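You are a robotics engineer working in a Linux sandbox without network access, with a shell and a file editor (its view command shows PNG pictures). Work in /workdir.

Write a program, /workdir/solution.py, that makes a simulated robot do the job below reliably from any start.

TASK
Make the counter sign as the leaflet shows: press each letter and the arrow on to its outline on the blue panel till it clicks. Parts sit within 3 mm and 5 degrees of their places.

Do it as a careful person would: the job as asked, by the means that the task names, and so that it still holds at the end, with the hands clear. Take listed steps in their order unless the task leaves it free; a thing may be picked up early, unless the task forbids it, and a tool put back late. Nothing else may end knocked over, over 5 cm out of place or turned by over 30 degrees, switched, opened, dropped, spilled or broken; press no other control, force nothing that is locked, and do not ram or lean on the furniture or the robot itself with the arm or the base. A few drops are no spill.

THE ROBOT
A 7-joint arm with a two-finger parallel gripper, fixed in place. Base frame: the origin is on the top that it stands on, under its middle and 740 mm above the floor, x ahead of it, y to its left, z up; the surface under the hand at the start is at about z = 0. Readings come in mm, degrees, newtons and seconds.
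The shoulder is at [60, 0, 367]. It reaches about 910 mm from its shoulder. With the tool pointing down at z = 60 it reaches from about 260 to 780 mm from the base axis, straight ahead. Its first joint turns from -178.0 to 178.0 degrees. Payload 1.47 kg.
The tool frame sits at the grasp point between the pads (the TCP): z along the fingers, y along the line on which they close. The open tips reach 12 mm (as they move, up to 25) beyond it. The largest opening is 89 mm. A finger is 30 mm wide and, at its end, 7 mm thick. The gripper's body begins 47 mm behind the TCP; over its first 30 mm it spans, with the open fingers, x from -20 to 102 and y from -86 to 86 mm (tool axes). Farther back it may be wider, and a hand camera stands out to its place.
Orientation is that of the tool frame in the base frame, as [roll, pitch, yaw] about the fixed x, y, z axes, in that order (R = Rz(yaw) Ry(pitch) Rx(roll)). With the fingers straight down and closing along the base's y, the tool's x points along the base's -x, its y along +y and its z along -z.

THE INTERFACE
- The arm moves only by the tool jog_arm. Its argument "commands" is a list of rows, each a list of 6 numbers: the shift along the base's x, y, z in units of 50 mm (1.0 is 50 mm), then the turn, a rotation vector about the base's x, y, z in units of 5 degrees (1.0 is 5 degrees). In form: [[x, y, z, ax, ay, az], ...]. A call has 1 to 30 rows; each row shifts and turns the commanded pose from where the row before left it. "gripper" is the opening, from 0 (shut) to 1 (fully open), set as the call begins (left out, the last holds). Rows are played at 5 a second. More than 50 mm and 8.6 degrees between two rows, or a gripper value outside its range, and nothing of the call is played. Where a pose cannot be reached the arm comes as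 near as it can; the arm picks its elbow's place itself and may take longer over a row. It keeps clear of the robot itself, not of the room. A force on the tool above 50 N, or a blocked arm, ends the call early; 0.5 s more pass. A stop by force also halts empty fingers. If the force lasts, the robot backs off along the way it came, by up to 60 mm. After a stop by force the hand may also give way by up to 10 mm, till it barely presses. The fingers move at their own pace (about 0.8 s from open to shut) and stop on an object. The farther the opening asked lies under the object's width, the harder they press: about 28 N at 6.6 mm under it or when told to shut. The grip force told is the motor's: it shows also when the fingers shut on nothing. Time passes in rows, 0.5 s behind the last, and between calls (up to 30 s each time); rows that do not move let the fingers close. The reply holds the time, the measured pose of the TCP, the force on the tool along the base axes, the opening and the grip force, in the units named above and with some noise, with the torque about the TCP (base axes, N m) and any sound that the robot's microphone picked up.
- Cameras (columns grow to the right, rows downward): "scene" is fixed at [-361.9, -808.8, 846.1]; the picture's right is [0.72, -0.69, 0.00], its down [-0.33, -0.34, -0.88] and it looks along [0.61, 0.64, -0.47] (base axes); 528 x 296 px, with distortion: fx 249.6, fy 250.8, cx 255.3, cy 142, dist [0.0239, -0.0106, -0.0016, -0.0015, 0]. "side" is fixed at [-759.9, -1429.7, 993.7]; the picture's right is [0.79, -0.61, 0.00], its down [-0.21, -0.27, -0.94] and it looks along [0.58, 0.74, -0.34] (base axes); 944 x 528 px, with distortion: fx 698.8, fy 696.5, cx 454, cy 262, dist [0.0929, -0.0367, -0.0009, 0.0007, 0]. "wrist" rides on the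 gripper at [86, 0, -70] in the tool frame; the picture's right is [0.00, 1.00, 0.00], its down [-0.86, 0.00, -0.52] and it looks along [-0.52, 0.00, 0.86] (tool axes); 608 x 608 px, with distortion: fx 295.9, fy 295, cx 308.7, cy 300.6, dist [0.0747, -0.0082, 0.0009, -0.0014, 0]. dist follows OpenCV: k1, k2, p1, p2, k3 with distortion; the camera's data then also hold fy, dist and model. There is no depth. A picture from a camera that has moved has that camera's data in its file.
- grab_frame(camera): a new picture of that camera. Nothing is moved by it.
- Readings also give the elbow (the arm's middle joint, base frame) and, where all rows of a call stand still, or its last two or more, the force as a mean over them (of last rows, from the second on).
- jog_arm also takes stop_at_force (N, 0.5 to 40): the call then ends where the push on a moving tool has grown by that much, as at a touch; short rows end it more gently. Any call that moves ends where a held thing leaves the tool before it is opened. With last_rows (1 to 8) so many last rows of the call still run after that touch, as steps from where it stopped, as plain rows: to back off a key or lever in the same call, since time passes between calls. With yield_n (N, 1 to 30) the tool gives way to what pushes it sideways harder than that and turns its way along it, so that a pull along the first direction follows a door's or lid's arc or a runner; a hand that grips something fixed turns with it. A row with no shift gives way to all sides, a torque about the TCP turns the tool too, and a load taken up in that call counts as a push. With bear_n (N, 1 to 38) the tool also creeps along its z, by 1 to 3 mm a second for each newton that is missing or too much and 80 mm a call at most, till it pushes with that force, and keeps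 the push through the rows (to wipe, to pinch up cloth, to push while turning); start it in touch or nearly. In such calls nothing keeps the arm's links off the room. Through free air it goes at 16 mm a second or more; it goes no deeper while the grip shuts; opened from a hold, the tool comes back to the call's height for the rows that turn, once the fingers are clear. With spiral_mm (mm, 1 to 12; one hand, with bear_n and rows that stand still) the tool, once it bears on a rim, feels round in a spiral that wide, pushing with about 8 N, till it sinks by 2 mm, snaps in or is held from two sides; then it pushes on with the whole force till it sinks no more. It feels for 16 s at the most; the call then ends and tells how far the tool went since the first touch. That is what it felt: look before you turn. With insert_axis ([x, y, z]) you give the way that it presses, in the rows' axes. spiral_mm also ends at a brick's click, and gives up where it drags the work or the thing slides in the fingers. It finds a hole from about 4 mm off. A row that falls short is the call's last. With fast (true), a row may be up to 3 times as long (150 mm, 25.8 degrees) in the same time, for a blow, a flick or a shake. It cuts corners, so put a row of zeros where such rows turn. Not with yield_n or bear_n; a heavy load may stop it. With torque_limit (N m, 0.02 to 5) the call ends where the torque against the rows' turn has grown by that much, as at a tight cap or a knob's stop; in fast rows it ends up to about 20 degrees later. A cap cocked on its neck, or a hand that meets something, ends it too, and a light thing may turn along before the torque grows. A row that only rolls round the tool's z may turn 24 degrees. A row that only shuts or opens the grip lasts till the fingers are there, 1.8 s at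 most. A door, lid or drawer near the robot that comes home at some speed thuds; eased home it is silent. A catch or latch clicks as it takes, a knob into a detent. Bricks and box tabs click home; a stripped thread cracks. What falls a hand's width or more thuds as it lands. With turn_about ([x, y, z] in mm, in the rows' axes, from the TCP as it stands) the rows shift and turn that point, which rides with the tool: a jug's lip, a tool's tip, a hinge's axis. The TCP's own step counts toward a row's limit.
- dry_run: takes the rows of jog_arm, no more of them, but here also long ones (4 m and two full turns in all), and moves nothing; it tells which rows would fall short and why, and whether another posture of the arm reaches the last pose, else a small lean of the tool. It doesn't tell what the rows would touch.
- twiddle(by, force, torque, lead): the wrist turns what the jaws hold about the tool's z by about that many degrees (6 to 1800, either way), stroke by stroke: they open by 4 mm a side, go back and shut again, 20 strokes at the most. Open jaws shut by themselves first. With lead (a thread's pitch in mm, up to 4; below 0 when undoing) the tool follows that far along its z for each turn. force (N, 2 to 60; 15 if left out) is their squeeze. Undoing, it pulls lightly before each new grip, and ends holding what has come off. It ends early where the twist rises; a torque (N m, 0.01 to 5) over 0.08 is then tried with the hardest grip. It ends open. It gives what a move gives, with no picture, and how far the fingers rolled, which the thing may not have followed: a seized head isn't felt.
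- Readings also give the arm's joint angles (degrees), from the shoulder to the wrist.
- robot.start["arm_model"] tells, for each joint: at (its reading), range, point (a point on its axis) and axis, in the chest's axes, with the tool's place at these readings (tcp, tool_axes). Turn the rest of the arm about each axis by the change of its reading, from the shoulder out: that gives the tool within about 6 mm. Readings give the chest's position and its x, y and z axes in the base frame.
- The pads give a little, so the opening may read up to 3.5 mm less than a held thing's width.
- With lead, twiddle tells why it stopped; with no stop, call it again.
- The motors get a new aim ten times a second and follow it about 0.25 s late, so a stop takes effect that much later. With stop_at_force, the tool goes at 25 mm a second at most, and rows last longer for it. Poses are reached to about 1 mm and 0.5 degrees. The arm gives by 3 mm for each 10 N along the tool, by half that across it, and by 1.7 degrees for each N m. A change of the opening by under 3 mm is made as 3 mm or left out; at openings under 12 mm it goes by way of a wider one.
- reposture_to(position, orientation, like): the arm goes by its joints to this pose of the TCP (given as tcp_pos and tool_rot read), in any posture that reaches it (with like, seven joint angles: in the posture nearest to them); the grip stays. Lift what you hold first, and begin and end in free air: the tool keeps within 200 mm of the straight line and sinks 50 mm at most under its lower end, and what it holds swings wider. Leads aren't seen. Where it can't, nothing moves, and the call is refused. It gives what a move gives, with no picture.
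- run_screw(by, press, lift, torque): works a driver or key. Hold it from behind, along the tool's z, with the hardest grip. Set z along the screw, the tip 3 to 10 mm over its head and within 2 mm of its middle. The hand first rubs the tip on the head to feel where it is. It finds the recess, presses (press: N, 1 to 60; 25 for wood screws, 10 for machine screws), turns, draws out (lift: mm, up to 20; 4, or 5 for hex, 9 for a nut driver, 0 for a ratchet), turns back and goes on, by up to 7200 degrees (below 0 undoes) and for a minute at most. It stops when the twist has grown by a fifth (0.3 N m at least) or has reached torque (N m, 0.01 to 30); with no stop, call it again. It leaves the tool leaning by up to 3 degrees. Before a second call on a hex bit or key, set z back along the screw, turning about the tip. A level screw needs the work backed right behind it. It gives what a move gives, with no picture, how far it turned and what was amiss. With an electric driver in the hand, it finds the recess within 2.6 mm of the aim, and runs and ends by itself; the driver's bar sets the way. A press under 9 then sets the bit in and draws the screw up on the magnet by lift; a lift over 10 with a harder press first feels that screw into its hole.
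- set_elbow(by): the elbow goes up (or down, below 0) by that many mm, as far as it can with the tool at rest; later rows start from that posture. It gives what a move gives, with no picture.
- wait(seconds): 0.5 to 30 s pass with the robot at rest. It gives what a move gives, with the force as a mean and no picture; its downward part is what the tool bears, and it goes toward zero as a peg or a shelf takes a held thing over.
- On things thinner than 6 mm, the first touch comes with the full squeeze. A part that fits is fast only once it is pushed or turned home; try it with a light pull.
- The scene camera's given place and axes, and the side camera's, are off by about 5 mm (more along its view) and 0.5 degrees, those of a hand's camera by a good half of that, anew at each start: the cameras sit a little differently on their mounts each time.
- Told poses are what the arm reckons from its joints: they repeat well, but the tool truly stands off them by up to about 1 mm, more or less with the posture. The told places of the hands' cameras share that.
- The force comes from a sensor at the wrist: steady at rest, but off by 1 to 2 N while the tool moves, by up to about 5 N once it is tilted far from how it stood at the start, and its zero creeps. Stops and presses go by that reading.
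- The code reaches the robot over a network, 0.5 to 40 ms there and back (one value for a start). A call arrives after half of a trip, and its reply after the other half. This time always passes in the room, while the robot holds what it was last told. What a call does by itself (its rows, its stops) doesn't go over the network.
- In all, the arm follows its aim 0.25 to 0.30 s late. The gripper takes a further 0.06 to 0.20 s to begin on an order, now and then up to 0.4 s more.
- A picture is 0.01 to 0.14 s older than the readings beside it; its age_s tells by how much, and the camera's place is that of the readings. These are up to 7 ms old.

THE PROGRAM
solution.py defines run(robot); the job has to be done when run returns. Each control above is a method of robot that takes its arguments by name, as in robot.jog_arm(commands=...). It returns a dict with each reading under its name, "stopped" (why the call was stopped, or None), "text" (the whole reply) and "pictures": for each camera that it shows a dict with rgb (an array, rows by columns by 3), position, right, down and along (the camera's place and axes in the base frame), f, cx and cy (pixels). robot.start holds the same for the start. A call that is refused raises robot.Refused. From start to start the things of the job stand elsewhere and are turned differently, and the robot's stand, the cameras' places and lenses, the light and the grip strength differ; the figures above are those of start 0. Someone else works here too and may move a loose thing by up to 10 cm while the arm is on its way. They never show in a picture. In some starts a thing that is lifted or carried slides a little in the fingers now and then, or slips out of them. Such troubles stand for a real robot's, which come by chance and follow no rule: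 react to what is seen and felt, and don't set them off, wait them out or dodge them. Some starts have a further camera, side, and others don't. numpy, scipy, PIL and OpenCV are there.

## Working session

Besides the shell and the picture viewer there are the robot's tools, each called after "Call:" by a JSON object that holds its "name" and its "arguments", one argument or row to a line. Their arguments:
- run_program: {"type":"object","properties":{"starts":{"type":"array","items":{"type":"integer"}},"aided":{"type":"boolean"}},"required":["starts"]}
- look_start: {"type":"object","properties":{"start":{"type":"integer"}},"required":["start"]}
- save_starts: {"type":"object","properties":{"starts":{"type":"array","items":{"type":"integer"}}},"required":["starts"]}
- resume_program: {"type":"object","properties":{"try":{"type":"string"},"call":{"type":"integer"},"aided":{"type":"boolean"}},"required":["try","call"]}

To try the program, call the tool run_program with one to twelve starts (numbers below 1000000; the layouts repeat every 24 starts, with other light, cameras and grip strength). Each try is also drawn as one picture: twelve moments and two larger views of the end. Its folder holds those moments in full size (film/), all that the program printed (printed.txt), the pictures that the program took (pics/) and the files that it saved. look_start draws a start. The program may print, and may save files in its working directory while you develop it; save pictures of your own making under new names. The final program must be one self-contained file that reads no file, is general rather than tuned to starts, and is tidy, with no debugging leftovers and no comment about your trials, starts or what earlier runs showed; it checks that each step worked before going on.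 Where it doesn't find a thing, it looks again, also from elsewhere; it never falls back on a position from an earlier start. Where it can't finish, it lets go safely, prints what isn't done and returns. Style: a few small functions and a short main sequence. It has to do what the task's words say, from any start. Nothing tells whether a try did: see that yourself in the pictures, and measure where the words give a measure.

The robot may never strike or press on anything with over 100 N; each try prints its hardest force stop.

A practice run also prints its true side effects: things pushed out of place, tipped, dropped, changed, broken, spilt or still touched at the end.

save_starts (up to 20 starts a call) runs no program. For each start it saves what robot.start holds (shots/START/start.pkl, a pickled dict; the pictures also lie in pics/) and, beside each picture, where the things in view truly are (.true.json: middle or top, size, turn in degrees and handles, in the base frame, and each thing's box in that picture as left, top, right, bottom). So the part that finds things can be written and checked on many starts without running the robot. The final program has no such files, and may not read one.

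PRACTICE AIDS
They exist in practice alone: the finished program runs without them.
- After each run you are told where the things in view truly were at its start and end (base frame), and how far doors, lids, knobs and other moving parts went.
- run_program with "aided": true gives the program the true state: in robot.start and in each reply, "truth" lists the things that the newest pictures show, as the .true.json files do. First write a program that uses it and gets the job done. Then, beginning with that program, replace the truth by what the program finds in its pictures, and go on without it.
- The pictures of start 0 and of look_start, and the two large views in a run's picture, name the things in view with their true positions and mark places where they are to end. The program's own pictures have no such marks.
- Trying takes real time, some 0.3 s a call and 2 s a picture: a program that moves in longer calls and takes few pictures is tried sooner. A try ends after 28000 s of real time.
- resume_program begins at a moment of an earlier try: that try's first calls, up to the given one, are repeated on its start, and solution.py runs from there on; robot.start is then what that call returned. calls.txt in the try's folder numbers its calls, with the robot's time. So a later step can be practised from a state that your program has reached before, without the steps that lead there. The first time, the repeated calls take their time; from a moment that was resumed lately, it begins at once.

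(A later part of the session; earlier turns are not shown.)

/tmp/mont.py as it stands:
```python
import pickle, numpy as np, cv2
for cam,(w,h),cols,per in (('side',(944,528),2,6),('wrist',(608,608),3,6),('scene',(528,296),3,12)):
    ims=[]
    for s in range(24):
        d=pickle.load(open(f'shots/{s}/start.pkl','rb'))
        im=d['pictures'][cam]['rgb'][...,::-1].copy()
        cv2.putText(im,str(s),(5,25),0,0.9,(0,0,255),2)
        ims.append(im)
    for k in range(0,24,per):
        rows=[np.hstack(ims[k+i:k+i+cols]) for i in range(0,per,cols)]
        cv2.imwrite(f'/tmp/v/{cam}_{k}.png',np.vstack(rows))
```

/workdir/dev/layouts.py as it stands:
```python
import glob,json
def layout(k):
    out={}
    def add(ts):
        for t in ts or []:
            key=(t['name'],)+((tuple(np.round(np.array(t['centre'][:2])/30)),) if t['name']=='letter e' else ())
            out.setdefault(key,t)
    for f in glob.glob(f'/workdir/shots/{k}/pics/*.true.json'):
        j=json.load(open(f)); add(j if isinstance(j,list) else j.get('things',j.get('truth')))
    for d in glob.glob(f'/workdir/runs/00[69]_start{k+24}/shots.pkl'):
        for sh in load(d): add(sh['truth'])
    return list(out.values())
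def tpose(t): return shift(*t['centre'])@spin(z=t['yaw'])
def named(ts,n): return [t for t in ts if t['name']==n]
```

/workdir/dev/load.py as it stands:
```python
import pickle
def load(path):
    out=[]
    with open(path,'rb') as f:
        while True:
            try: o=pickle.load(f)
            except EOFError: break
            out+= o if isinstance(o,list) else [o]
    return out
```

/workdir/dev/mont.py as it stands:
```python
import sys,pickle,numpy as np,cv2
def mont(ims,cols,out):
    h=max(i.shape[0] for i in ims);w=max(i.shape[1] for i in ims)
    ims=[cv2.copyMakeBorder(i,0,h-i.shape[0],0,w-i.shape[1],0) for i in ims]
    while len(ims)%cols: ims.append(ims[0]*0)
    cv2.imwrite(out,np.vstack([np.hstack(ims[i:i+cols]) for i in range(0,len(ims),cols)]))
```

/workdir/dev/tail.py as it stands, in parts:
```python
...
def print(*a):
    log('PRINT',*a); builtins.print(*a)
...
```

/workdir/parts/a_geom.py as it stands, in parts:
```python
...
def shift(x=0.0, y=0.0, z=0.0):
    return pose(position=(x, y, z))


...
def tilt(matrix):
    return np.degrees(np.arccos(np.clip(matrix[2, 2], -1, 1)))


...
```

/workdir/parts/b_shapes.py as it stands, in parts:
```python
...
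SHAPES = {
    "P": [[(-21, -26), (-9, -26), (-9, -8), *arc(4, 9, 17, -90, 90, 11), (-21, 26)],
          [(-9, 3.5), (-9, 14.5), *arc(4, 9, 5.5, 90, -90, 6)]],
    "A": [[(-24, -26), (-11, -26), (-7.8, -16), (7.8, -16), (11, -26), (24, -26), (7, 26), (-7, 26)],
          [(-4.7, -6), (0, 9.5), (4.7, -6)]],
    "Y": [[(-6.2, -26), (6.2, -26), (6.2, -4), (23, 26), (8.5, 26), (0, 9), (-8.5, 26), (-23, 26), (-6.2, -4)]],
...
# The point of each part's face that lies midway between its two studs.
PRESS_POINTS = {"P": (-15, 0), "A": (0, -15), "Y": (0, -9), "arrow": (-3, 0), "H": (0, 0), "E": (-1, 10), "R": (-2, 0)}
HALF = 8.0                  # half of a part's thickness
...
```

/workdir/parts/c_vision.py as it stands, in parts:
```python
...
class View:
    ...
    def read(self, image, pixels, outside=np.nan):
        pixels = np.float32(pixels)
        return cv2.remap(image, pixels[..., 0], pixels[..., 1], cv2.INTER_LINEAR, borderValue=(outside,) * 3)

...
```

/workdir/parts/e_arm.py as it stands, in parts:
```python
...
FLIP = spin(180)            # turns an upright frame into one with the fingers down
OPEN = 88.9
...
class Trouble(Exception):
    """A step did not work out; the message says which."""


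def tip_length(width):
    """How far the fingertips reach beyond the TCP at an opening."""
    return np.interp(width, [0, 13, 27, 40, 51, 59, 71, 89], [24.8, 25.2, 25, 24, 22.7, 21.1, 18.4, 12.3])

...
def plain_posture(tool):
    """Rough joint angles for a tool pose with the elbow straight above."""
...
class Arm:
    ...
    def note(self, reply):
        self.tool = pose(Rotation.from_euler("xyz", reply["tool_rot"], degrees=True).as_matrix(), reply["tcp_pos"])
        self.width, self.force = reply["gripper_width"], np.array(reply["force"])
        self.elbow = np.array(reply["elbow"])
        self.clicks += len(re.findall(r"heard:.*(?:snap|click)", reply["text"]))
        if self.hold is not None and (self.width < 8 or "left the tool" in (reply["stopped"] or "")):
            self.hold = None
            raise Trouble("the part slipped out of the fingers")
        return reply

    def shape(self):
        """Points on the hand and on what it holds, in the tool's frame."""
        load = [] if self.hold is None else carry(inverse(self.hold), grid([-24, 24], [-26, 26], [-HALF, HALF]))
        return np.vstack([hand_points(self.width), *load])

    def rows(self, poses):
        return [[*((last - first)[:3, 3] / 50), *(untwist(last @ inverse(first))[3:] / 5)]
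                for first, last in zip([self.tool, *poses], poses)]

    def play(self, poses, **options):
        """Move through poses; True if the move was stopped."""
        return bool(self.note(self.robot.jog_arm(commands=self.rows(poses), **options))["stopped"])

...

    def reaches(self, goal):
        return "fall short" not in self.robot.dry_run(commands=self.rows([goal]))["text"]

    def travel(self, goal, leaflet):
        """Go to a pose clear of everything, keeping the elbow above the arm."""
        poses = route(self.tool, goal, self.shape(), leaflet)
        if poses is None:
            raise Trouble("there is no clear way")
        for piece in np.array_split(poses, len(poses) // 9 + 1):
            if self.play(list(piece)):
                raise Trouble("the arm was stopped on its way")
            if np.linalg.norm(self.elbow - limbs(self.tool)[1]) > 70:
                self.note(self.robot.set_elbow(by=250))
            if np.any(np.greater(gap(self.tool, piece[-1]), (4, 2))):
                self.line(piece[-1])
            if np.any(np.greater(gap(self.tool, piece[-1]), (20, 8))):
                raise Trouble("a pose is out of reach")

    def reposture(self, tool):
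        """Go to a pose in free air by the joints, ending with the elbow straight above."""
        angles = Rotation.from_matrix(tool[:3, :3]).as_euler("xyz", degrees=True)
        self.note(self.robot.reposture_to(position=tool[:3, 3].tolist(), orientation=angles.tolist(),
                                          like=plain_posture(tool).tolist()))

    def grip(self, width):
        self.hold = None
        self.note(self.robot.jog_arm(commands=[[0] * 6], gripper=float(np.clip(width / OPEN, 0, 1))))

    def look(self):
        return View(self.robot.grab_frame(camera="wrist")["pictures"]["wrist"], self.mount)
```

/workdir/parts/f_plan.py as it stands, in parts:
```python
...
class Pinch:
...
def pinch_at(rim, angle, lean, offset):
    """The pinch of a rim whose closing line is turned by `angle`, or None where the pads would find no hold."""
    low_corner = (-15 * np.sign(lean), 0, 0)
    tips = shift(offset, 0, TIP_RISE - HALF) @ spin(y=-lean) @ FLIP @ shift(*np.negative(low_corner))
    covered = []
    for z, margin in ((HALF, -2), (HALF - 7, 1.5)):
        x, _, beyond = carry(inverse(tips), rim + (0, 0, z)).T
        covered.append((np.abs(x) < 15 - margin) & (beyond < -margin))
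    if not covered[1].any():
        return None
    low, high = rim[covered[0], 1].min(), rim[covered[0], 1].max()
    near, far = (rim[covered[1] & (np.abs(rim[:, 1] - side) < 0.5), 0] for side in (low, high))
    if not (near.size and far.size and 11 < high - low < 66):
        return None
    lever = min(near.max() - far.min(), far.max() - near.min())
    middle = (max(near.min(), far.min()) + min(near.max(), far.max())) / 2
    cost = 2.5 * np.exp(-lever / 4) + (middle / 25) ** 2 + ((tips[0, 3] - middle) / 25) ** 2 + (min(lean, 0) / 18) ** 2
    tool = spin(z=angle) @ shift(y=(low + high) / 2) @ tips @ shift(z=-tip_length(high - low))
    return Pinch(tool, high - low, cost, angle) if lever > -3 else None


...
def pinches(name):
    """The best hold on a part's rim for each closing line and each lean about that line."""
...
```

```bash
cd /workdir && ls runs && cat dev/press.py && python3 dev/press.py 010_start24 010_start25 2>&1 | cut -c1-260; sed -n 95,150p runs/010_start24/log.txt | cut -c1-260
```

```text
003_start5
004_start0
005_start1
006_start24
006_start25
006_start26
006_start27
006_start28
006_start29
006_start30
006_start31
006_start32
006_start33
006_start34
006_start35
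007_start24
008_start24
008_start48
009_start36
009_start37
009_start38
009_start39
009_start40
009_start41
009_start43
009_start44
009_start45
009_start46
009_start47
010_start24
010_start25
import sys,re
for d in sys.argv[1:]:
    L=open(f'/workdir/runs/{d}/log.txt').read().split('\n'); out=[]
    for i,l in enumerate(L):
        if l.startswith('touch'):
            row=[]
            for m in L[i+1:]:
                if not m.startswith('  ['): break
                F=eval(re.search(r' F=(\[.*?\])',m).group(1)); z=eval(re.search(r' p=(\[.*?\])',m).group(1))[2]
                row.append(f"{F[2]:.0f}/{(F[0]**2+F[1]**2)**.5:.0f}@{z}"+('*' if 'snap' in m else '')+('!' if 'stopped' in m else ''))
            print(d[-4:],' '.join(row))
rt24 8/1@53.5 11/1@52.4*
rt24 6/1@53.7 15/5@53.5 21/7@53.5 27/9@53.4 36/11@53.3 39/12@52.2*
rt24 10/3@53.8 16/5@53.7 20/6@52.5*
rt24 8/1@53.5 17/5@53.4 20/6@52.5*
rt24 6/1@52.5*
rt24 8/1@53.6 15/3@52.3*
rt24 10/2@53.5 25/5@53.4 30/6@52.5*
rt24 7/1@53.7 14/4@53.6 20/6@53.5 26/7@53.3 33/11@52.5*
rt25 4/1@53.8 11/3@53.6 15/5@53.4 19/7@52.5*
rt25 4/1@54.0 13/4@53.8 16/5@53.3 23/8@53.2 29/10@53.2 37/13@53.1 42/15@53.1 44/17@52.5*
rt25 6/2@53.9 13/4@53.9 19/5@53.8 25/7@53.8 33/9@53.6 35/11@52.6*
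rt25 7/1@53.7 18/4@53.4 23/5@52.6*
rt25 4/2@53.9 10/4@53.8 14/6@53.8 18/8@52.9*
rt25 5/2@53.9 12/6@53.8 17/7@53.7 22/10@53.6 26/12@52.8*
rt25 6/2@53.8 14/5@53.7 19/7@53.7 25/9@53.6 32/12@53.6 38/14@53.5 43/16@52.6*
rt25 5/1@53.7 14/4@53.6 21/6@53.6 26/8@53.5 33/10@52.7*
hover A [ 388.93   44.98   14.61  -28.15    8.6  -139.94] 23 0.8944850444555412 (np.float64(1.408807693705114), np.float64(1.8244904557474442))
  [54] dry every row is in reach
  [55] jog_ {'commands': 2, 'gripper': 0.67} t=97.1 p=[388.7, 61.0, 67.3] r=[166.7, 6.1, -33.7] F=[-0.2, 0.3, -0.1] M=[-0.06, -0.03, 0.02] w=58.9/0.0 q=[14, 18, -1, 144, -9, 32, 53] 
  [56] jog_ {'commands': 1, 'gripper': 0.67} t=97.8 p=[388.4, 61.0, 67.5] r=[166.7, 6.0, -33.7] F=[-0.2, 0.3, 0.0] M=[-0.05, -0.04, 0.02] w=58.9/0.0 q=[14, 18, -1, 144, -9, 32, 54] mean force: [-0.19, 0.24, 0.0]
  [57] jog_ {'commands': 8, 'stop_at_force': 5} t=100.0 p=[388.5, 61.6, 37.1] r=[166.7, 6.5, -33.6] F=[-0.2, 0.3, -0.1] M=[-0.04, -0.03, 0.02] w=58.9/0.1 q=[14, 25, -1, 143, -9, 27, 54] 
grasp off [-0.5  -0.38  0.01 -0.17 -0.17 -0.02]
  [58] jog_ {'commands': 1, 'gripper': 0.0} t=101.7 p=[388.2, 61.3, 37.1] r=[167.1, 6.5, -33.6] F=[-0.1, 0.2, -0.1] M=[-0.03, -0.04, 0.01] w=45.6/27.5 q=[13, 24, -1, 143, -9, 27, 53] mean force: [-0.14, 0.25, -0.11]
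width 45.6 45.647985890345716
  [59] jog_ {'commands': 4} t=103.0 p=[388.2, 61.6, 92.1] r=[167.1, 6.5, -33.6] F=[-0.2, 0.4, -0.5] M=[-0.06, -0.04, 0.02] w=45.6/28.3 q=[13, 14, 0, 145, -7, 36, 52] 
  [60] jog_ {'commands': 8} t=105.2 p=[313.8, -159.6, 80.1] r=[179.8, -12.0, 11.2] F=[-0.1, 0.3, -0.3] M=[-0.06, -0.01, -0.01] w=45.6/27.9 q=[-45, 9, 21, 161, 76, 4, -112] 
  [61] grab
held [ 0.64  1.14  0.68  1.96  0.48 -0.41] 0.720334767675589
panel [ 287.22 -191.63   12.2    -0.08   -0.07  -96.77] 0.9176449965187344
lineup 40 0.6221308826943679 2.069798420107461
  [62] jog_ {'commands': 1} t=106.4 p=[313.6, -159.3, 52.1] r=[-180.0, -10.1, 12.0] F=[0.3, -0.6, 0.1] M=[0.06, 0.04, 0.01] w=45.6/28.0 q=[-52, 20, 28, 154, 91, -3, -128] 
  [63] grab
held [ 0.1   0.18  0.12 -0.16 -0.8   0.08] 0.7525016509745291
panel [ 287.51 -191.45   12.14   -0.04   -0.02  -96.76] 0.9049942930739155
lineup 10.0 0.19116750325891083 0.8227391604365643
  [64] jog_ {'commands': 1} t=107.6 p=[312.8, -159.3, 49.4] r=[-179.0, -10.2, 11.1] F=[0.3, 0.3, -0.4] M=[-0.05, 0.01, -0.01] w=45.6/27.8 q=[-52, 20, 28, 155, 88, -2, -125] 
  [65] jog_ {'commands': 7, 'stop_at_force': 8} t=109.8 p=[313.1, -159.2, 42.6] r=[-179.1, -10.2, 11.7] F=[-0.2, 0.2, 0.9] M=[-0.02, -0.02, 0.0] w=45.6/27.6 q=[-51, 22, 26, 152, 97, -3, -136] stopped in row 7: the force on the tool changed by as much as was as
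set [ 0.04  0.12  1.65 -0.19 -0.04  0.3 ]
  [66] jog_ {'commands': 1, 'gripper': 0.59} t=110.7 p=[312.3, -158.6, 42.6] r=[-179.1, -10.2, 11.6] F=[-0.1, 0.0, -0.1] M=[-0.01, -0.02, 0.0] w=52.6/0.1 q=[-50, 22, 26, 152, 98, -3, -136] mean force: [0.03, 0.0, 0.04]
  [67] jog_ {'commands': 3} t=111.9 p=[311.9, -158.2, 97.0] r=[-179.1, -10.1, 11.6] F=[-0.1, 0.0, -0.2] M=[0.0, -0.03, 0.0] w=52.6/0.0 q=[-42, 2, 15, 165, 50, 8, -88] 
  [68] jog_ {'commands': 1, 'gripper': 1.0} t=113.0 p=[312.3, -158.5, 97.2] r=[-179.1, -10.1, 11.6] F=[0.1, 0.0, -0.1] M=[-0.01, 0.0, 0.0] w=88.9/0.0 q=[-42, 2, 15, 165, 50, 8, -88] mean force: [0.11, 0.09, -0.1]
  [69] grab
panel [ 287.28 -191.46   11.99   -0.04   -0.07  -96.74] 0.9239377682382471
offset 1 [-0.43  0.2   2.47 -0.06 -0.06  0.39] 0.8809728859906971
  [70] jog_ {'commands': 1, 'gripper': 0.0} t=114.8 p=[312.3, -158.5, 97.1] r=[-179.1, -10.1, 11.6] F=[0.1, 0.1, -0.1] M=[-0.01, 0.01, 0.0] w=0.0/22.3 q=[-42, 2, 15, 165, 50, 8, -88] mean force: [0.12, 0.06, -0.1]
  [71] jog_ {'commands': 2} t=115.8 p=[316.1, -163.1, 78.0] r=[-179.9, -0.3, 7.3] F=[-0.6, 0.3, -0.9] M=[-0.03, -0.08, 0.01] w=0.0/21.6 q=[-29, 8, -3, 162, 4, 9, -43] 
  [72] jog_ {'commands': 9, 'stop_at_force': 5} t=118.4 p=[316.1, -162.6, 53.8] r=[179.8, 0.1, 7.9] F=[0.1, 0.1, 0.1] M=[-0.03, -0.01, 0.0] w=0.0/22.0 q=[-29, 15, -2, 161, 5, 4, -44] stopped in row 9: the force on the tool changed by as much as was asked; the 
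touch [ 0.23  0.01 -1.01 -0.2  -0.1  -0.34]
  [73] jog_ {'commands': 2} t=119.3 p=[316.2, -162.8, 53.7] r=[179.8, 0.0, 7.8] F=[-1.1, 1.0, 5.6] M=[0.02, -0.02, -0.01] w=0.0/21.9 q=[-29, 15, -2, 161, 5, 4, -44] 
  [74] jog_ {'commands': 2} t=120.3 p=[316.2, -162.9, 53.5] r=[179.9, -0.1, 7.8] F=[-3.7, 2.7, 14.8] M=[0.08, -0.01, -0.06] w=0.0/21.8 q=[-30, 15, -1, 161, 5, 4, -44] 
  [75] jog_ {'commands': 2} t=121.2 p=[316.2, -162.9, 53.5] r=[179.8, -0.1, 7.6] F=[-6.4, 2.1, 21.3] M=[0.07, 0.03, -0.1] w=0.0/22.1 q=[-30, 15, -2, 161, 5, 4, -44] 
  [76] jog_ {'commands': 2} t=122.2 p=[316.2, -163.0, 53.4] r=[179.8, -0.1, 7.6] F=[-8.1, 3.0, 27.2] M=[0.1, 0.03, -0.09] w=0.0/21.9 q=[-30, 15, -2, 161, 5, 4, -44] 
  [77] jog_ {'commands': 2} t=123.2 p=[315.9, -163.0, 53.3] r=[179.8, -0.2, 7.6] F=[-10.6, 4.4, 36.1] M=[0.13, 0.02, -0.06] w=0.0/22.0 q=[-30, 15, -1, 161, 5, 4, -44] 
  [78] jog_ {'commands': 2} t=124.1 p=[315.8, -162.9, 52.2] r=[179.9, -0.2, 7.7] F=[-11.4, 4.8, 39.4] M=[0.16, 0.06, -0.04] w=0.0/22.3 q=[-30, 15, -1, 161, 5, 3, -44] heard: snap
pressed [-0.1   0.27  0.59 -0.1   0.2  -0.14] [-11.4   4.8  39.4] 1
  [79] jog_ {'commands': 3} t=125.2 p=[315.2, -161.9, 93.8] r=[179.8, 0.0, 7.7] F=[-0.4, 0.1, -0.5] M=[-0.01, -0.07, 0.0] w=0.0/21.8 q=[-26, 4, -6, 163, 1, 13, -41] 
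  [80] jog_ {'commands': 1, 'gripper': 1.0} t=127.1 p=[315.7, -162.0, 93.8] r=[179.9, 0.0, 7.7] F=[-0.1, 0.0, -0.2] M=[0.01, -0.02, 0.0] w=88.5/0.1 q=[-26, 4, -6, 163, 1, 13, -41] mean force: [-0.12, 0.08, -0.19]
  [81] jog_ {'commands': 8} t=129.2 p=[370.8, -445.6, 172.3] r=[-179.9, 0.3, -29.9] F=[0.0, 0.5, -0.2] M=[-0.08, -0.01, 0.0] w=88.5/0.0 q=[-40, 26, -16, 110, 10, 45, -32] 
  [82] grab
  scan P [ 314.67 -318.71   17.97   22.23    4.01   90.64] 20 0.4 False 1
  scan arrow [ 288.11 -400.     16.07    0.07    1.82 -123.75] 1 0.85 True 1
  scan R [ 322.41 -533.14   17.02   -0.8     0.91  118.28] 1 0.77 True 1
  scan Y [ 373.42 -446.85   15.86    0.49    0.19  -99.06] 0 0.84 True 1
pinch 0 0.0 52.0 0.020574367622550077 (array([0.42, 0.21, 0.  ]), np.float64(-44.09530399391746))
  [83] jog_ {'commands': 5} t=134.7 p=[372.8, -445.9, 130.5] r=[-179.8, 0.1, -64.3] F=[-0.1, 0.2, -0.2] M=[-0.02, -0.01, 0.0] w=88.5/0.0 q=[-35, 32, -21, 110, 17, 41, -2] 
  [84] jog_ {'commands': 5} t=136.3 p=[373.0, -446.8, 87.9] r=[-179.9, 0.4, -99.5] F=[-0.1, 0.0, 0.0] M=[0.0, -0.02, 0.0] w=88.5/0.1 q=[-31, 39, -25, 109, 26, 38, 27] 
  [85] set_ {'by': 250} t=137.3 p=[373.4, -446.6, 88.3] r=[-179.9, 0.4, -99.3] F=[-0.1, 0.0, -0.1] M=[0.01, -0.02, 0.0] w=88.5/0.0 q=[-39, 37, -17, 110, 18, 36, 32] out of reach, approached as far as the arm can: row 1
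  [86] jog_ {'commands': 1, 'gripper': 0.74} t=138.4 p=[373.4, -446.6, 88.3] r=[-179.9, 0.4, -99.3] F=[-0.1, 0.0, -0.2] M=[0.0, -0.02, 0.0] w=65.5/0.0 q=[-39, 37, -17, 110, 18, 36, 32] mean force: [-0.05, 0.03, -0.16]
  [87] grab
hover Y [ 373.42 -446.05   15.98    0.02    0.66  -98.84] 1 0.8327505769006271 (np.float64(0.8028710218289115), np.float64(0.6294542696312698))
  [88] dry every row is in reach
  [89] jog_ {'commands': 2, 'gripper': 0.74} t=139.8 p=[373.1, -446.2, 63.6] r=[179.7, 0.5, -98.8] F=[0.0, 0.1, -0.3] M=[-0.01, 0.0, 0.0] w=65.5/0.1 q=[-40, 40, -16, 109, 19, 34, 31] 
```

View /workdir/start0/pics/000_side.png

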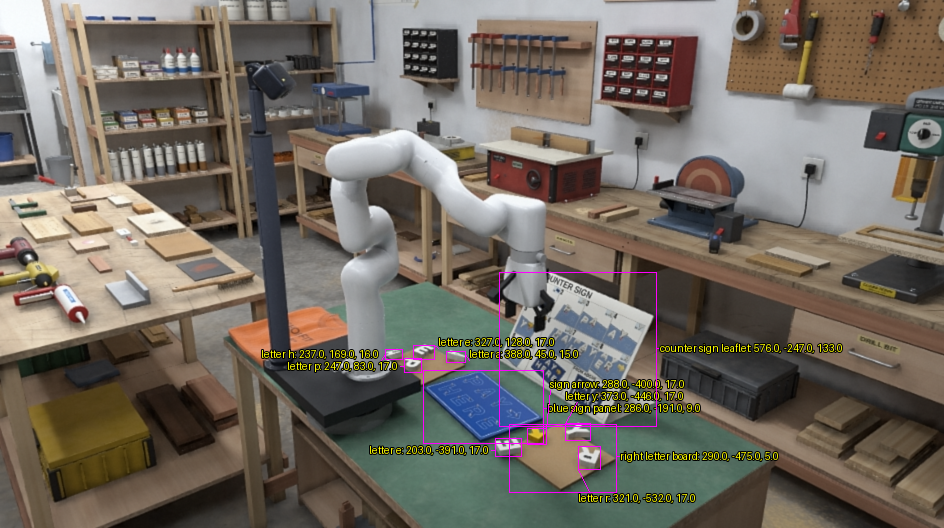

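```bash
cd /workdir && cat dev/lib.py && cat > /tmp/p.py <<'E'
exec(open('/workdir/dev/lib.py').read())
for n in SHAPES:
    ps=[p for p in pinches(n) if tilt(p.tool@FLIP)<1 and p.turn<180]
    print(n,' '.join(f"{p.turn}:w{p.width:.0f}/c{p.cost:.1f}" for p in ps))
E
python3 /tmp/p.py; grep -n "PRINT" -B4 -A12 runs/010_start24/log.txt | cut -c1-330 | head -40
```

```text
import glob,pickle,sys,time,json
def log(*a): pass
for _f in sorted(glob.glob('/workdir/parts/*.py')): exec(compile(open(_f).read(),_f,'exec'))
sys.path.insert(0,'/workdir/dev')
from mont import mont
np.set_printoptions(suppress=True,precision=2,linewidth=200)
def tname(t): return 'arrow' if t['name']=='sign arrow' else t['name'][-1].upper() if t['name'].startswith('letter ') else None
def overlay(view,name,T,size=300,txt='',half=None):
    pts,pix,ways,off,tr,fr=part_edges(view,name,T,2)
    c=view.pixels(T[:3,3]); h=half or 45*view.focal[0]/np.linalg.norm(T[:3,3]-view.eye[:3,3])*1.1; k=size/2/h
    im=cv2.warpAffine(np.uint8(view.rgb[...,::-1]),np.array([[k,0,size/2-k*c[0]],[0,k,size/2-k*c[1]]]),(size,size),flags=cv2.INTER_CUBIC)
    for p,o,t in zip(pix,off,tr):
        cv2.circle(im,tuple(np.int32((p-c)*k+size/2+.5)),1,(0,200,0) if t>.3 and abs(o)<.8 else (0,0,255),-1)
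    cv2.putText(im,txt,(2,12),0,.4,(255,255,0),1); return im
from load import load
exec(open('/workdir/dev/layouts.py').read())
P 0:w34/c0.2 6:w53/c1.7 12:w53/c2.2 48:w47/c2.4 54:w47/c1.5 60:w47/c1.7 66:w47/c3.6 84:w42/c2.2 90:w42/c0.2 96:w43/c2.3 138:w60/c2.8 144:w60/c1.2 150:w60/c2.4 174:w35/c2.2
A 0:w52/c0.0 30:w61/c2.6 66:w46/c3.1 72:w46/c0.6 78:w46/c3.4 90:w48/c2.8 102:w46/c3.4 108:w46/c0.6 114:w46/c3.1 150:w61/c2.6
Y 0:w52/c0.0 30:w60/c2.9 54:w41/c2.8 60:w41/c0.6 90:w13/c0.5 120:w41/c0.6 126:w41/c2.8 150:w60/c2.9
arrow 0:w16/c0.4 36:w39/c2.8 42:w38/c1.1 48:w39/c2.2 78:w48/c3.6 84:w48/c1.6 90:w47/c0.3 96:w48/c1.6 102:w48/c3.6 132:w39/c2.2 138:w38/c1.1 144:w39/c2.8
H 0:w52/c0.0 6:w53/c1.7 12:w53/c2.2 90:w42/c0.0 168:w53/c2.2 174:w53/c1.7
E 0:w52/c0.0 6:w53/c2.5 36:w64/c2.1 72:w40/c3.1 78:w40/c3.1 84:w39/c2.6 90:w38/c0.8 96:w39/c2.6 102:w40/c3.1 108:w40/c3.1 144:w64/c2.1 174:w53/c2.5
R 0:w52/c0.1 6:w53/c1.8 12:w53/c2.3 54:w47/c1.3 60:w47/c1.9 66:w47/c3.1 84:w43/c3.9 90:w42/c0.2 96:w42/c2.3 138:w60/c2.8 144:w60/c1.0 150:w60/c2.4 174:w53/c3.8
370-  [230] jog_ {'commands': 1, 'gripper': 0.0} t=321.8 p=[204.0, -392.4, 33.9] r=[-179.7, -0.2, 66.9] F=[-0.2, 0.5, 0.2] M=[-0.05, -0.05, 0.01] w=51.9/28.1 q=[-92, 31, 17, 136, -32, 17, -113] mean force: [-0.1, 0.29, 0.18]
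371-width 51.9 52.0
372-  [231] jog_ {'commands': 4} t=323.1 p=[203.5, -391.4, 87.9] r=[-179.7, -0.2, 66.9] F=[0.0, 0.3, -0.2] M=[-0.04, -0.02, 0.01] w=51.9/28.1 q=[-99, 22, 26, 139, -24, 24, -119] 
373-  [232] jog_ {'commands': 9} t=325.6 p=[215.6, -352.3, 85.3] r=[180.0, 0.3, 7.2] F=[0.0, 0.3, 0.1] M=[-0.04, -0.02, 0.0] w=33.1/2.3 q=[-82, 17, 14, 146, -14, 18, -63] stopped in row 9: the held thing left the tool; the commanded pose is now the measured one
374:PRINT E: the part slipped out of the fingers
375-  [233] jog_ {'commands': 1} t=326.3 p=[215.4, -352.4, 85.2] r=[180.0, 0.3, 7.2] F=[-0.2, 0.3, 0.0] M=[-0.04, -0.04, 0.01] w=0.0/17.0 q=[-83, 17, 14, 146, -14, 18, -63] mean force: [-0.13, 0.2, 0.1]
376-  [234] jog_ {'commands': 1, 'gripper': 1.0} t=328.1 p=[215.4, -352.4, 85.2] r=[180.0, 0.3, 7.2] F=[-0.1, 0.2, 0.1] M=[-0.03, -0.03, 0.01] w=88.9/0.0 q=[-83, 17, 14, 146, -14, 18, -63] mean force: [-0.13, 0.2, 0.1]
377-  [235] jog_ {'commands': 3} t=329.3 p=[212.1, -350.4, 172.2] r=[-180.0, -0.2, -16.0] F=[0.0, 0.1, 0.0] M=[-0.02, -0.01, 0.01] w=88.9/0.0 q=[-82, 0, 16, 147, 0, 34, -51] 
378-  [236] grab
379-  scan E [ 214.28 -357.73   18.46   -7.14  -23.33   16.76] 24 0.92 True 0
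380-pinch 180 12.000000000000018 52.0 0.0403795637882047 (array([  8.87, -11.33,  -0.  ]), np.float64(-96.35750511885809))
381-  [237] jog_ {'commands': 7} t=333.0 p=[210.0, -352.9, 145.0] r=[-176.7, -3.7, -68.4] F=[-0.1, 0.0, 0.1] M=[0.0, -0.03, 0.01] w=88.9/0.0 q=[-80, 3, 13, 150, 6, 23, -5] 
382-  [238] jog_ {'commands': 7} t=334.9 p=[207.1, -354.8, 115.3] r=[-170.0, 0.0, -119.6] F=[0.1, 0.2, 0.3] M=[-0.03, 0.0, 0.0] w=88.9/0.0 q=[-77, 8, 10, 152, 22, 12, 31] 
383-  [239] jog_ {'commands': 6} t=336.7 p=[206.1, -356.8, 91.8] r=[-169.5, 10.1, -163.3] F=[0.1, 0.3, 0.0] M=[-0.06, -0.01, 0.0] w=88.9/0.0 q=[-83, 14, 19, 151, 49, 5, 50] 
384-  [240] jog_ {'commands': 1, 'gripper': 0.74} t=337.6 p=[206.1, -356.8, 91.7] r=[-169.5, 10.1, -163.3] F=[0.0, 0.4, 0.1] M=[-0.06, -0.01, 0.0] w=65.9/0.0 q=[-83, 14, 19, 151, 49, 5, 50] mean force: [-0.08, 0.34, 0.07]
385-  [241] grab
386-hover E [ 214.49 -357.3    19.18   -7.64  -23.67   16.66] 25 0.8498164059947144 (np.float64(0.8630096895508431), np.float64(0.599462980046432))
--
440-offset 4 [ 0.47  0.7   1.37  0.06 -0.76 -0.2 ] 0.8282173169112688
441-offset 5 [ 0.04  0.44  0.72 -0.06 -0.23  0.13] 0.8438395476394359
442-offset 6 [-0.23  0.37  0.69 -0.33 -0.06 -0.05] 0.689731704395744
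443-offset 7 [-0.24  0.17  0.36 -0.55 -0.02  0.08] 0.7669381622396741
444:PRINT The sign is made: all eight parts have clicked home.
445-real 456.22759199142456 cpu 51.302699845
```

```bash
cd /workdir && grep -v "^  \[" runs/010_start25/log.txt | grep -E "^(pinch|hover|held|PRINT|width|set|spiral)" | cut -c1-170 | head -70
```

```text
pinch 180 0.0 34.0 0.3049215753159631 (array([-0.17,  0.18,  0.  ]), np.float64(62.101663154322345))
hover P [ 628.96 -222.13   16.66   -0.67   -0.18 -140.52] 1 0.9103313561759084 (np.float64(0.5846137824151761), np.float64(0.31861148327488104))
width 34.0 34.0
held [ 0.85 -0.79 -0.15 -0.2   0.16 -0.15] 0.8419536426944656
held [ 0.58 -0.1  -0.34  0.07  0.03  0.12] 0.8593367672228497
set [ 0.23 -0.5   0.58 -0.12  0.09  0.04]
pinch 180 0.0 52.0 0.016200711891105207 (array([-0.98, -0.09,  0.  ]), np.float64(-17.665696126213096))
hover A [ 556.07 -280.2    17.55    0.21   -0.11  132.88] 0 0.8450466069387862 (np.float64(1.216393185848698), np.float64(1.0857552878054824))
width 52.0 52.0
held [ 0.87 -0.78 -0.2   0.18 -0.09  0.13] 0.8634305464721665
held [-0.35  0.12 -0.11 -0.03  0.29 -0.13] 0.8797561019291402
set [-0.54  0.02  1.53  0.05 -0.2   0.19]
pinch 180 12.000000000000018 52.0 0.06735209399341004 (array([-11.26,   5.68,   0.  ]), np.float64(-115.311036558636))
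hover Y [239.49  13.06  16.23   0.02  -0.06  69.27] 0 0.866540950378038 (np.float64(0.9136742040155638), np.float64(0.7438275778584069))
pinch 330 12.000000000000018 59.633320996790815 3.3324095137305916 (array([-6.32, 10.13, -0.  ]), np.float64(32.00282680241151))
hover Y [238.9   12.11  15.68   0.22   0.23  68.78] 0 0.8069550154005058 (np.float64(1.2472958471706745), np.float64(0.5876698347683549))
width 59.7 59.633320996790815
held [-1.37  0.16  0.47  0.82 -0.34  0.2 ] 0.7901196364049287
held [ 0.27  0.09  0.04  0.21 -0.1  -0.17] 0.8438676800283442
set [ 0.86 -0.49  4.77 -0.14 -0.11  0.08]
spiral [-1.53  0.6   0.3  -0.17  0.03 -0.6 ]
pinch 180 0.0 16.000000000000004 0.3719091375895546 (array([0.01, 0.11, 0.  ]), np.float64(-15.614223739908706))
hover arrow [ 222.75  236.76   17.09    0.02    0.34 -141.24] 0 0.7948483157456512 (np.float64(4.385038780993927), np.float64(0.5204180525589333))
width 16.0 16.000000000000004
held [ 3.45 -0.81 -1.57 -1.1  -1.49 -1.19] 0.4566721348286245
PRINT arrow: it is not seen in the fingers
pinch 270 0.0 47.0 0.3101092946514451 (array([ 0.12, -0.  , -0.  ]), np.float64(47.33779462459085))
hover arrow [524.99  98.29   9.98  -0.01   0.05 149.47] 0 0.7967120332958096 (np.float64(1.5929201707846963), np.float64(0.35412807428582316))
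width 46.8 47.0
held [ 0.5   2.68 -3.02  2.18  0.33  0.24] 0.7806950703269881
held [ 0.05 -0.13  0.1  -0.7  -0.03 -0.11] 0.7339448752259142
set [-0.49  0.28  0.43  0.17  0.2  -0.25]
pinch 90 0.0 42.00000000000001 0.003758597982443921 (array([-0.07, -0.2 , -0.  ]), np.float64(60.50738152846705))
hover H [ 704.87 -245.47   17.08   -0.07    0.06  -50.43] 0 0.8560760670625569 (np.float64(0.7043424619208591), np.float64(0.2819260069993407))
width 42.0 42.00000000000001
held [ 1.   -1.23  0.14 -0.27 -0.57 -0.03] 0.6444860591284186
held [ 0.16 -0.03 -0.44  0.02  0.06 -0.1 ] 0.7565150394187601
set [-0.44 -0.66  1.15  0.15 -0.21 -0.02]
pinch 180 0.0 52.00000000000001 0.0037585979824439246 (array([-0.21, -0.1 ,  0.  ]), np.float64(69.35432217582776))
hover E [ 670.02 -343.11   16.77   -0.19   -0.34 -139.9 ] 0 0.8522043845442313 (np.float64(0.48963861012120447), np.float64(0.11789827590542257))
width 52.0 52.00000000000001
held [ 2.44 -1.05 -0.21 -0.6  -0.63  0.01] 0.7351766678123631
held [ 0.26  0.16  0.03  0.04  0.16 -0.15] 0.7937780988728543
set [0.93 0.16 0.47 0.13 0.03 0.07]
pinch 240 23.99999999999999 47.13372787033988 4.038954040453207 (array([ 6.34, 23.29,  0.  ]), np.float64(-15.153703907579656))
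hover R [189.39  71.76  16.99   0.05   0.13 131.84] 0 0.8730366799130128 (np.float64(2.2760661182000437), np.float64(0.5103564721205052))
width 46.4 47.13372787033988
held [ 1.21 -0.72 -0.36  0.14  0.19 -1.37] 0.7962120730273939
held [ 0.    0.61 -0.28  0.1  -0.07  0.06] 0.7868279762219115
set [-0.32 -0.52  1.39  0.19  0.25 -0.17]
pinch 0 0.0 52.0 0.0037585979824439307 (array([-0.06, -0.  ,  0.  ]), np.float64(40.825319512582766))
hover E [270.77 161.42  16.56  -0.21   0.04  78.37] 0 0.8308923861336025 (np.float64(0.7742068658231104), np.float64(0.2061334192051335))
width 52.0 52.0
held [ 0.36 -0.97  0.28  0.38  0.35 -0.36] 0.7176546935964985
held [ 0.23 -0.06 -0.18 -0.08 -0.06  0.05] 0.7503236922910018
set [-0.17 -0.21  0.83 -0.1   0.09 -0.18]
PRINT The sign is made: all eight parts have clicked home.
```

```bash
cd /workdir && python3 - <<'E'
import re
def sub(path,a,b,cnt=1):
    s=open(path).read(); assert a in s,(path,a); open(path,'w').write(s.replace(a,b,cnt))
f='parts/f_plan.py'
sub(f,"""    cost = 2.5 * np.exp(-lever / 4) + (middle / 25) ** 2 + ((tips[0, 3] - middle) / 25) ** 2 + (min(lean, 0) / 18) ** 2
""","""    insecure = 2.5 * np.exp(-lever / 4) + (middle / 25) ** 2 + ((tips[0, 3] - middle) / 25) ** 2
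    hidden = (min(lean, 0) / 18) ** 2 + 3 * (high - low < 25)
""")
sub(f,"Pinch(tool, high - low, cost, angle) if lever","Pinch(tool, high - low, insecure + hidden, angle) if lever")

e='parts/e_arm.py'
sub(e,"""        if self.hold is not None and (self.width < 8 or "left the tool" in (reply["stopped"] or "")):
            self.hold = None
            raise Trouble("the part slipped out of the fingers")
        return reply
""","""        if self.hold is not None and (self.width < 8 or "left the tool" in (reply["stopped"] or "")):
            self.hold = None
            raise Slip("the part slipped out of the fingers")
        return reply

    def call(self, control, **arguments):
        try:
            return getattr(self.robot, control)(**arguments)
        except self.robot.Refused as refusal:
            raise Trouble(f"the robot refused a move ({refusal})") from refusal
""")
sub(e,'''    """A step did not work out; the message says which."""
''','''    """A step did not work out; the message says which."""


class Slip(Trouble):
    """The held part has left the fingers."""
''')
sub(e,'self.note(self.robot.jog_arm(commands=self.rows(poses), **options))','self.note(self.call("jog_arm", commands=self.rows(poses), **options))')
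sub(e,'self.robot.dry_run(commands=self.rows([goal]))','self.call("dry_run", commands=self.rows([goal]))')
sub(e,'self.note(self.robot.set_elbow(by=250))','self.note(self.call("set_elbow", by=250))')
sub(e,'''        self.note(self.robot.reposture_to(position=tool[:3, 3].tolist(), orientation=angles.tolist(),
                                          like=plain_posture(tool).tolist()))''','''        self.note(self.call("reposture_to", position=tool[:3, 3].tolist(), orientation=angles.tolist(),
                            like=plain_posture(tool).tolist()))''')
sub(e,'self.note(self.robot.jog_arm(commands=[[0] * 6], gripper=float(np.clip(width / OPEN, 0, 1))))','self.play([self.tool], gripper=float(np.clip(width / OPEN, 0, 1)))')
sub(e,'self.robot.grab_frame(camera="wrist")','self.call("grab_frame", camera="wrist")')
sub(e,'''    def reaches(self, goal):''','''    def descend(self, goal, height, step, force):
        """Come straight down on to a pose from a height above it, stopping at a touch."""
        heights = np.linspace(height, 0, int(height / step) + 2)
        return self.play([shift(z=z) @ goal for z in heights], stop_at_force=force)

    def reaches(self, goal):''')

b='parts/b_shapes.py'
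print(open(b).read().count('PRESS_POINTS'))
E
grep -n -i "stud" -r dev/*.py | head; ls /workdir /workdir/runs/010_start24 | head -60
```

```text
1
/workdir:
dev
parts
pics
runs
shots
solution.py
start0

/workdir/runs/010_start24:
calls.txt
film
film.png
log.txt
pics
printed.txt
shots.pkl
solution.py
```

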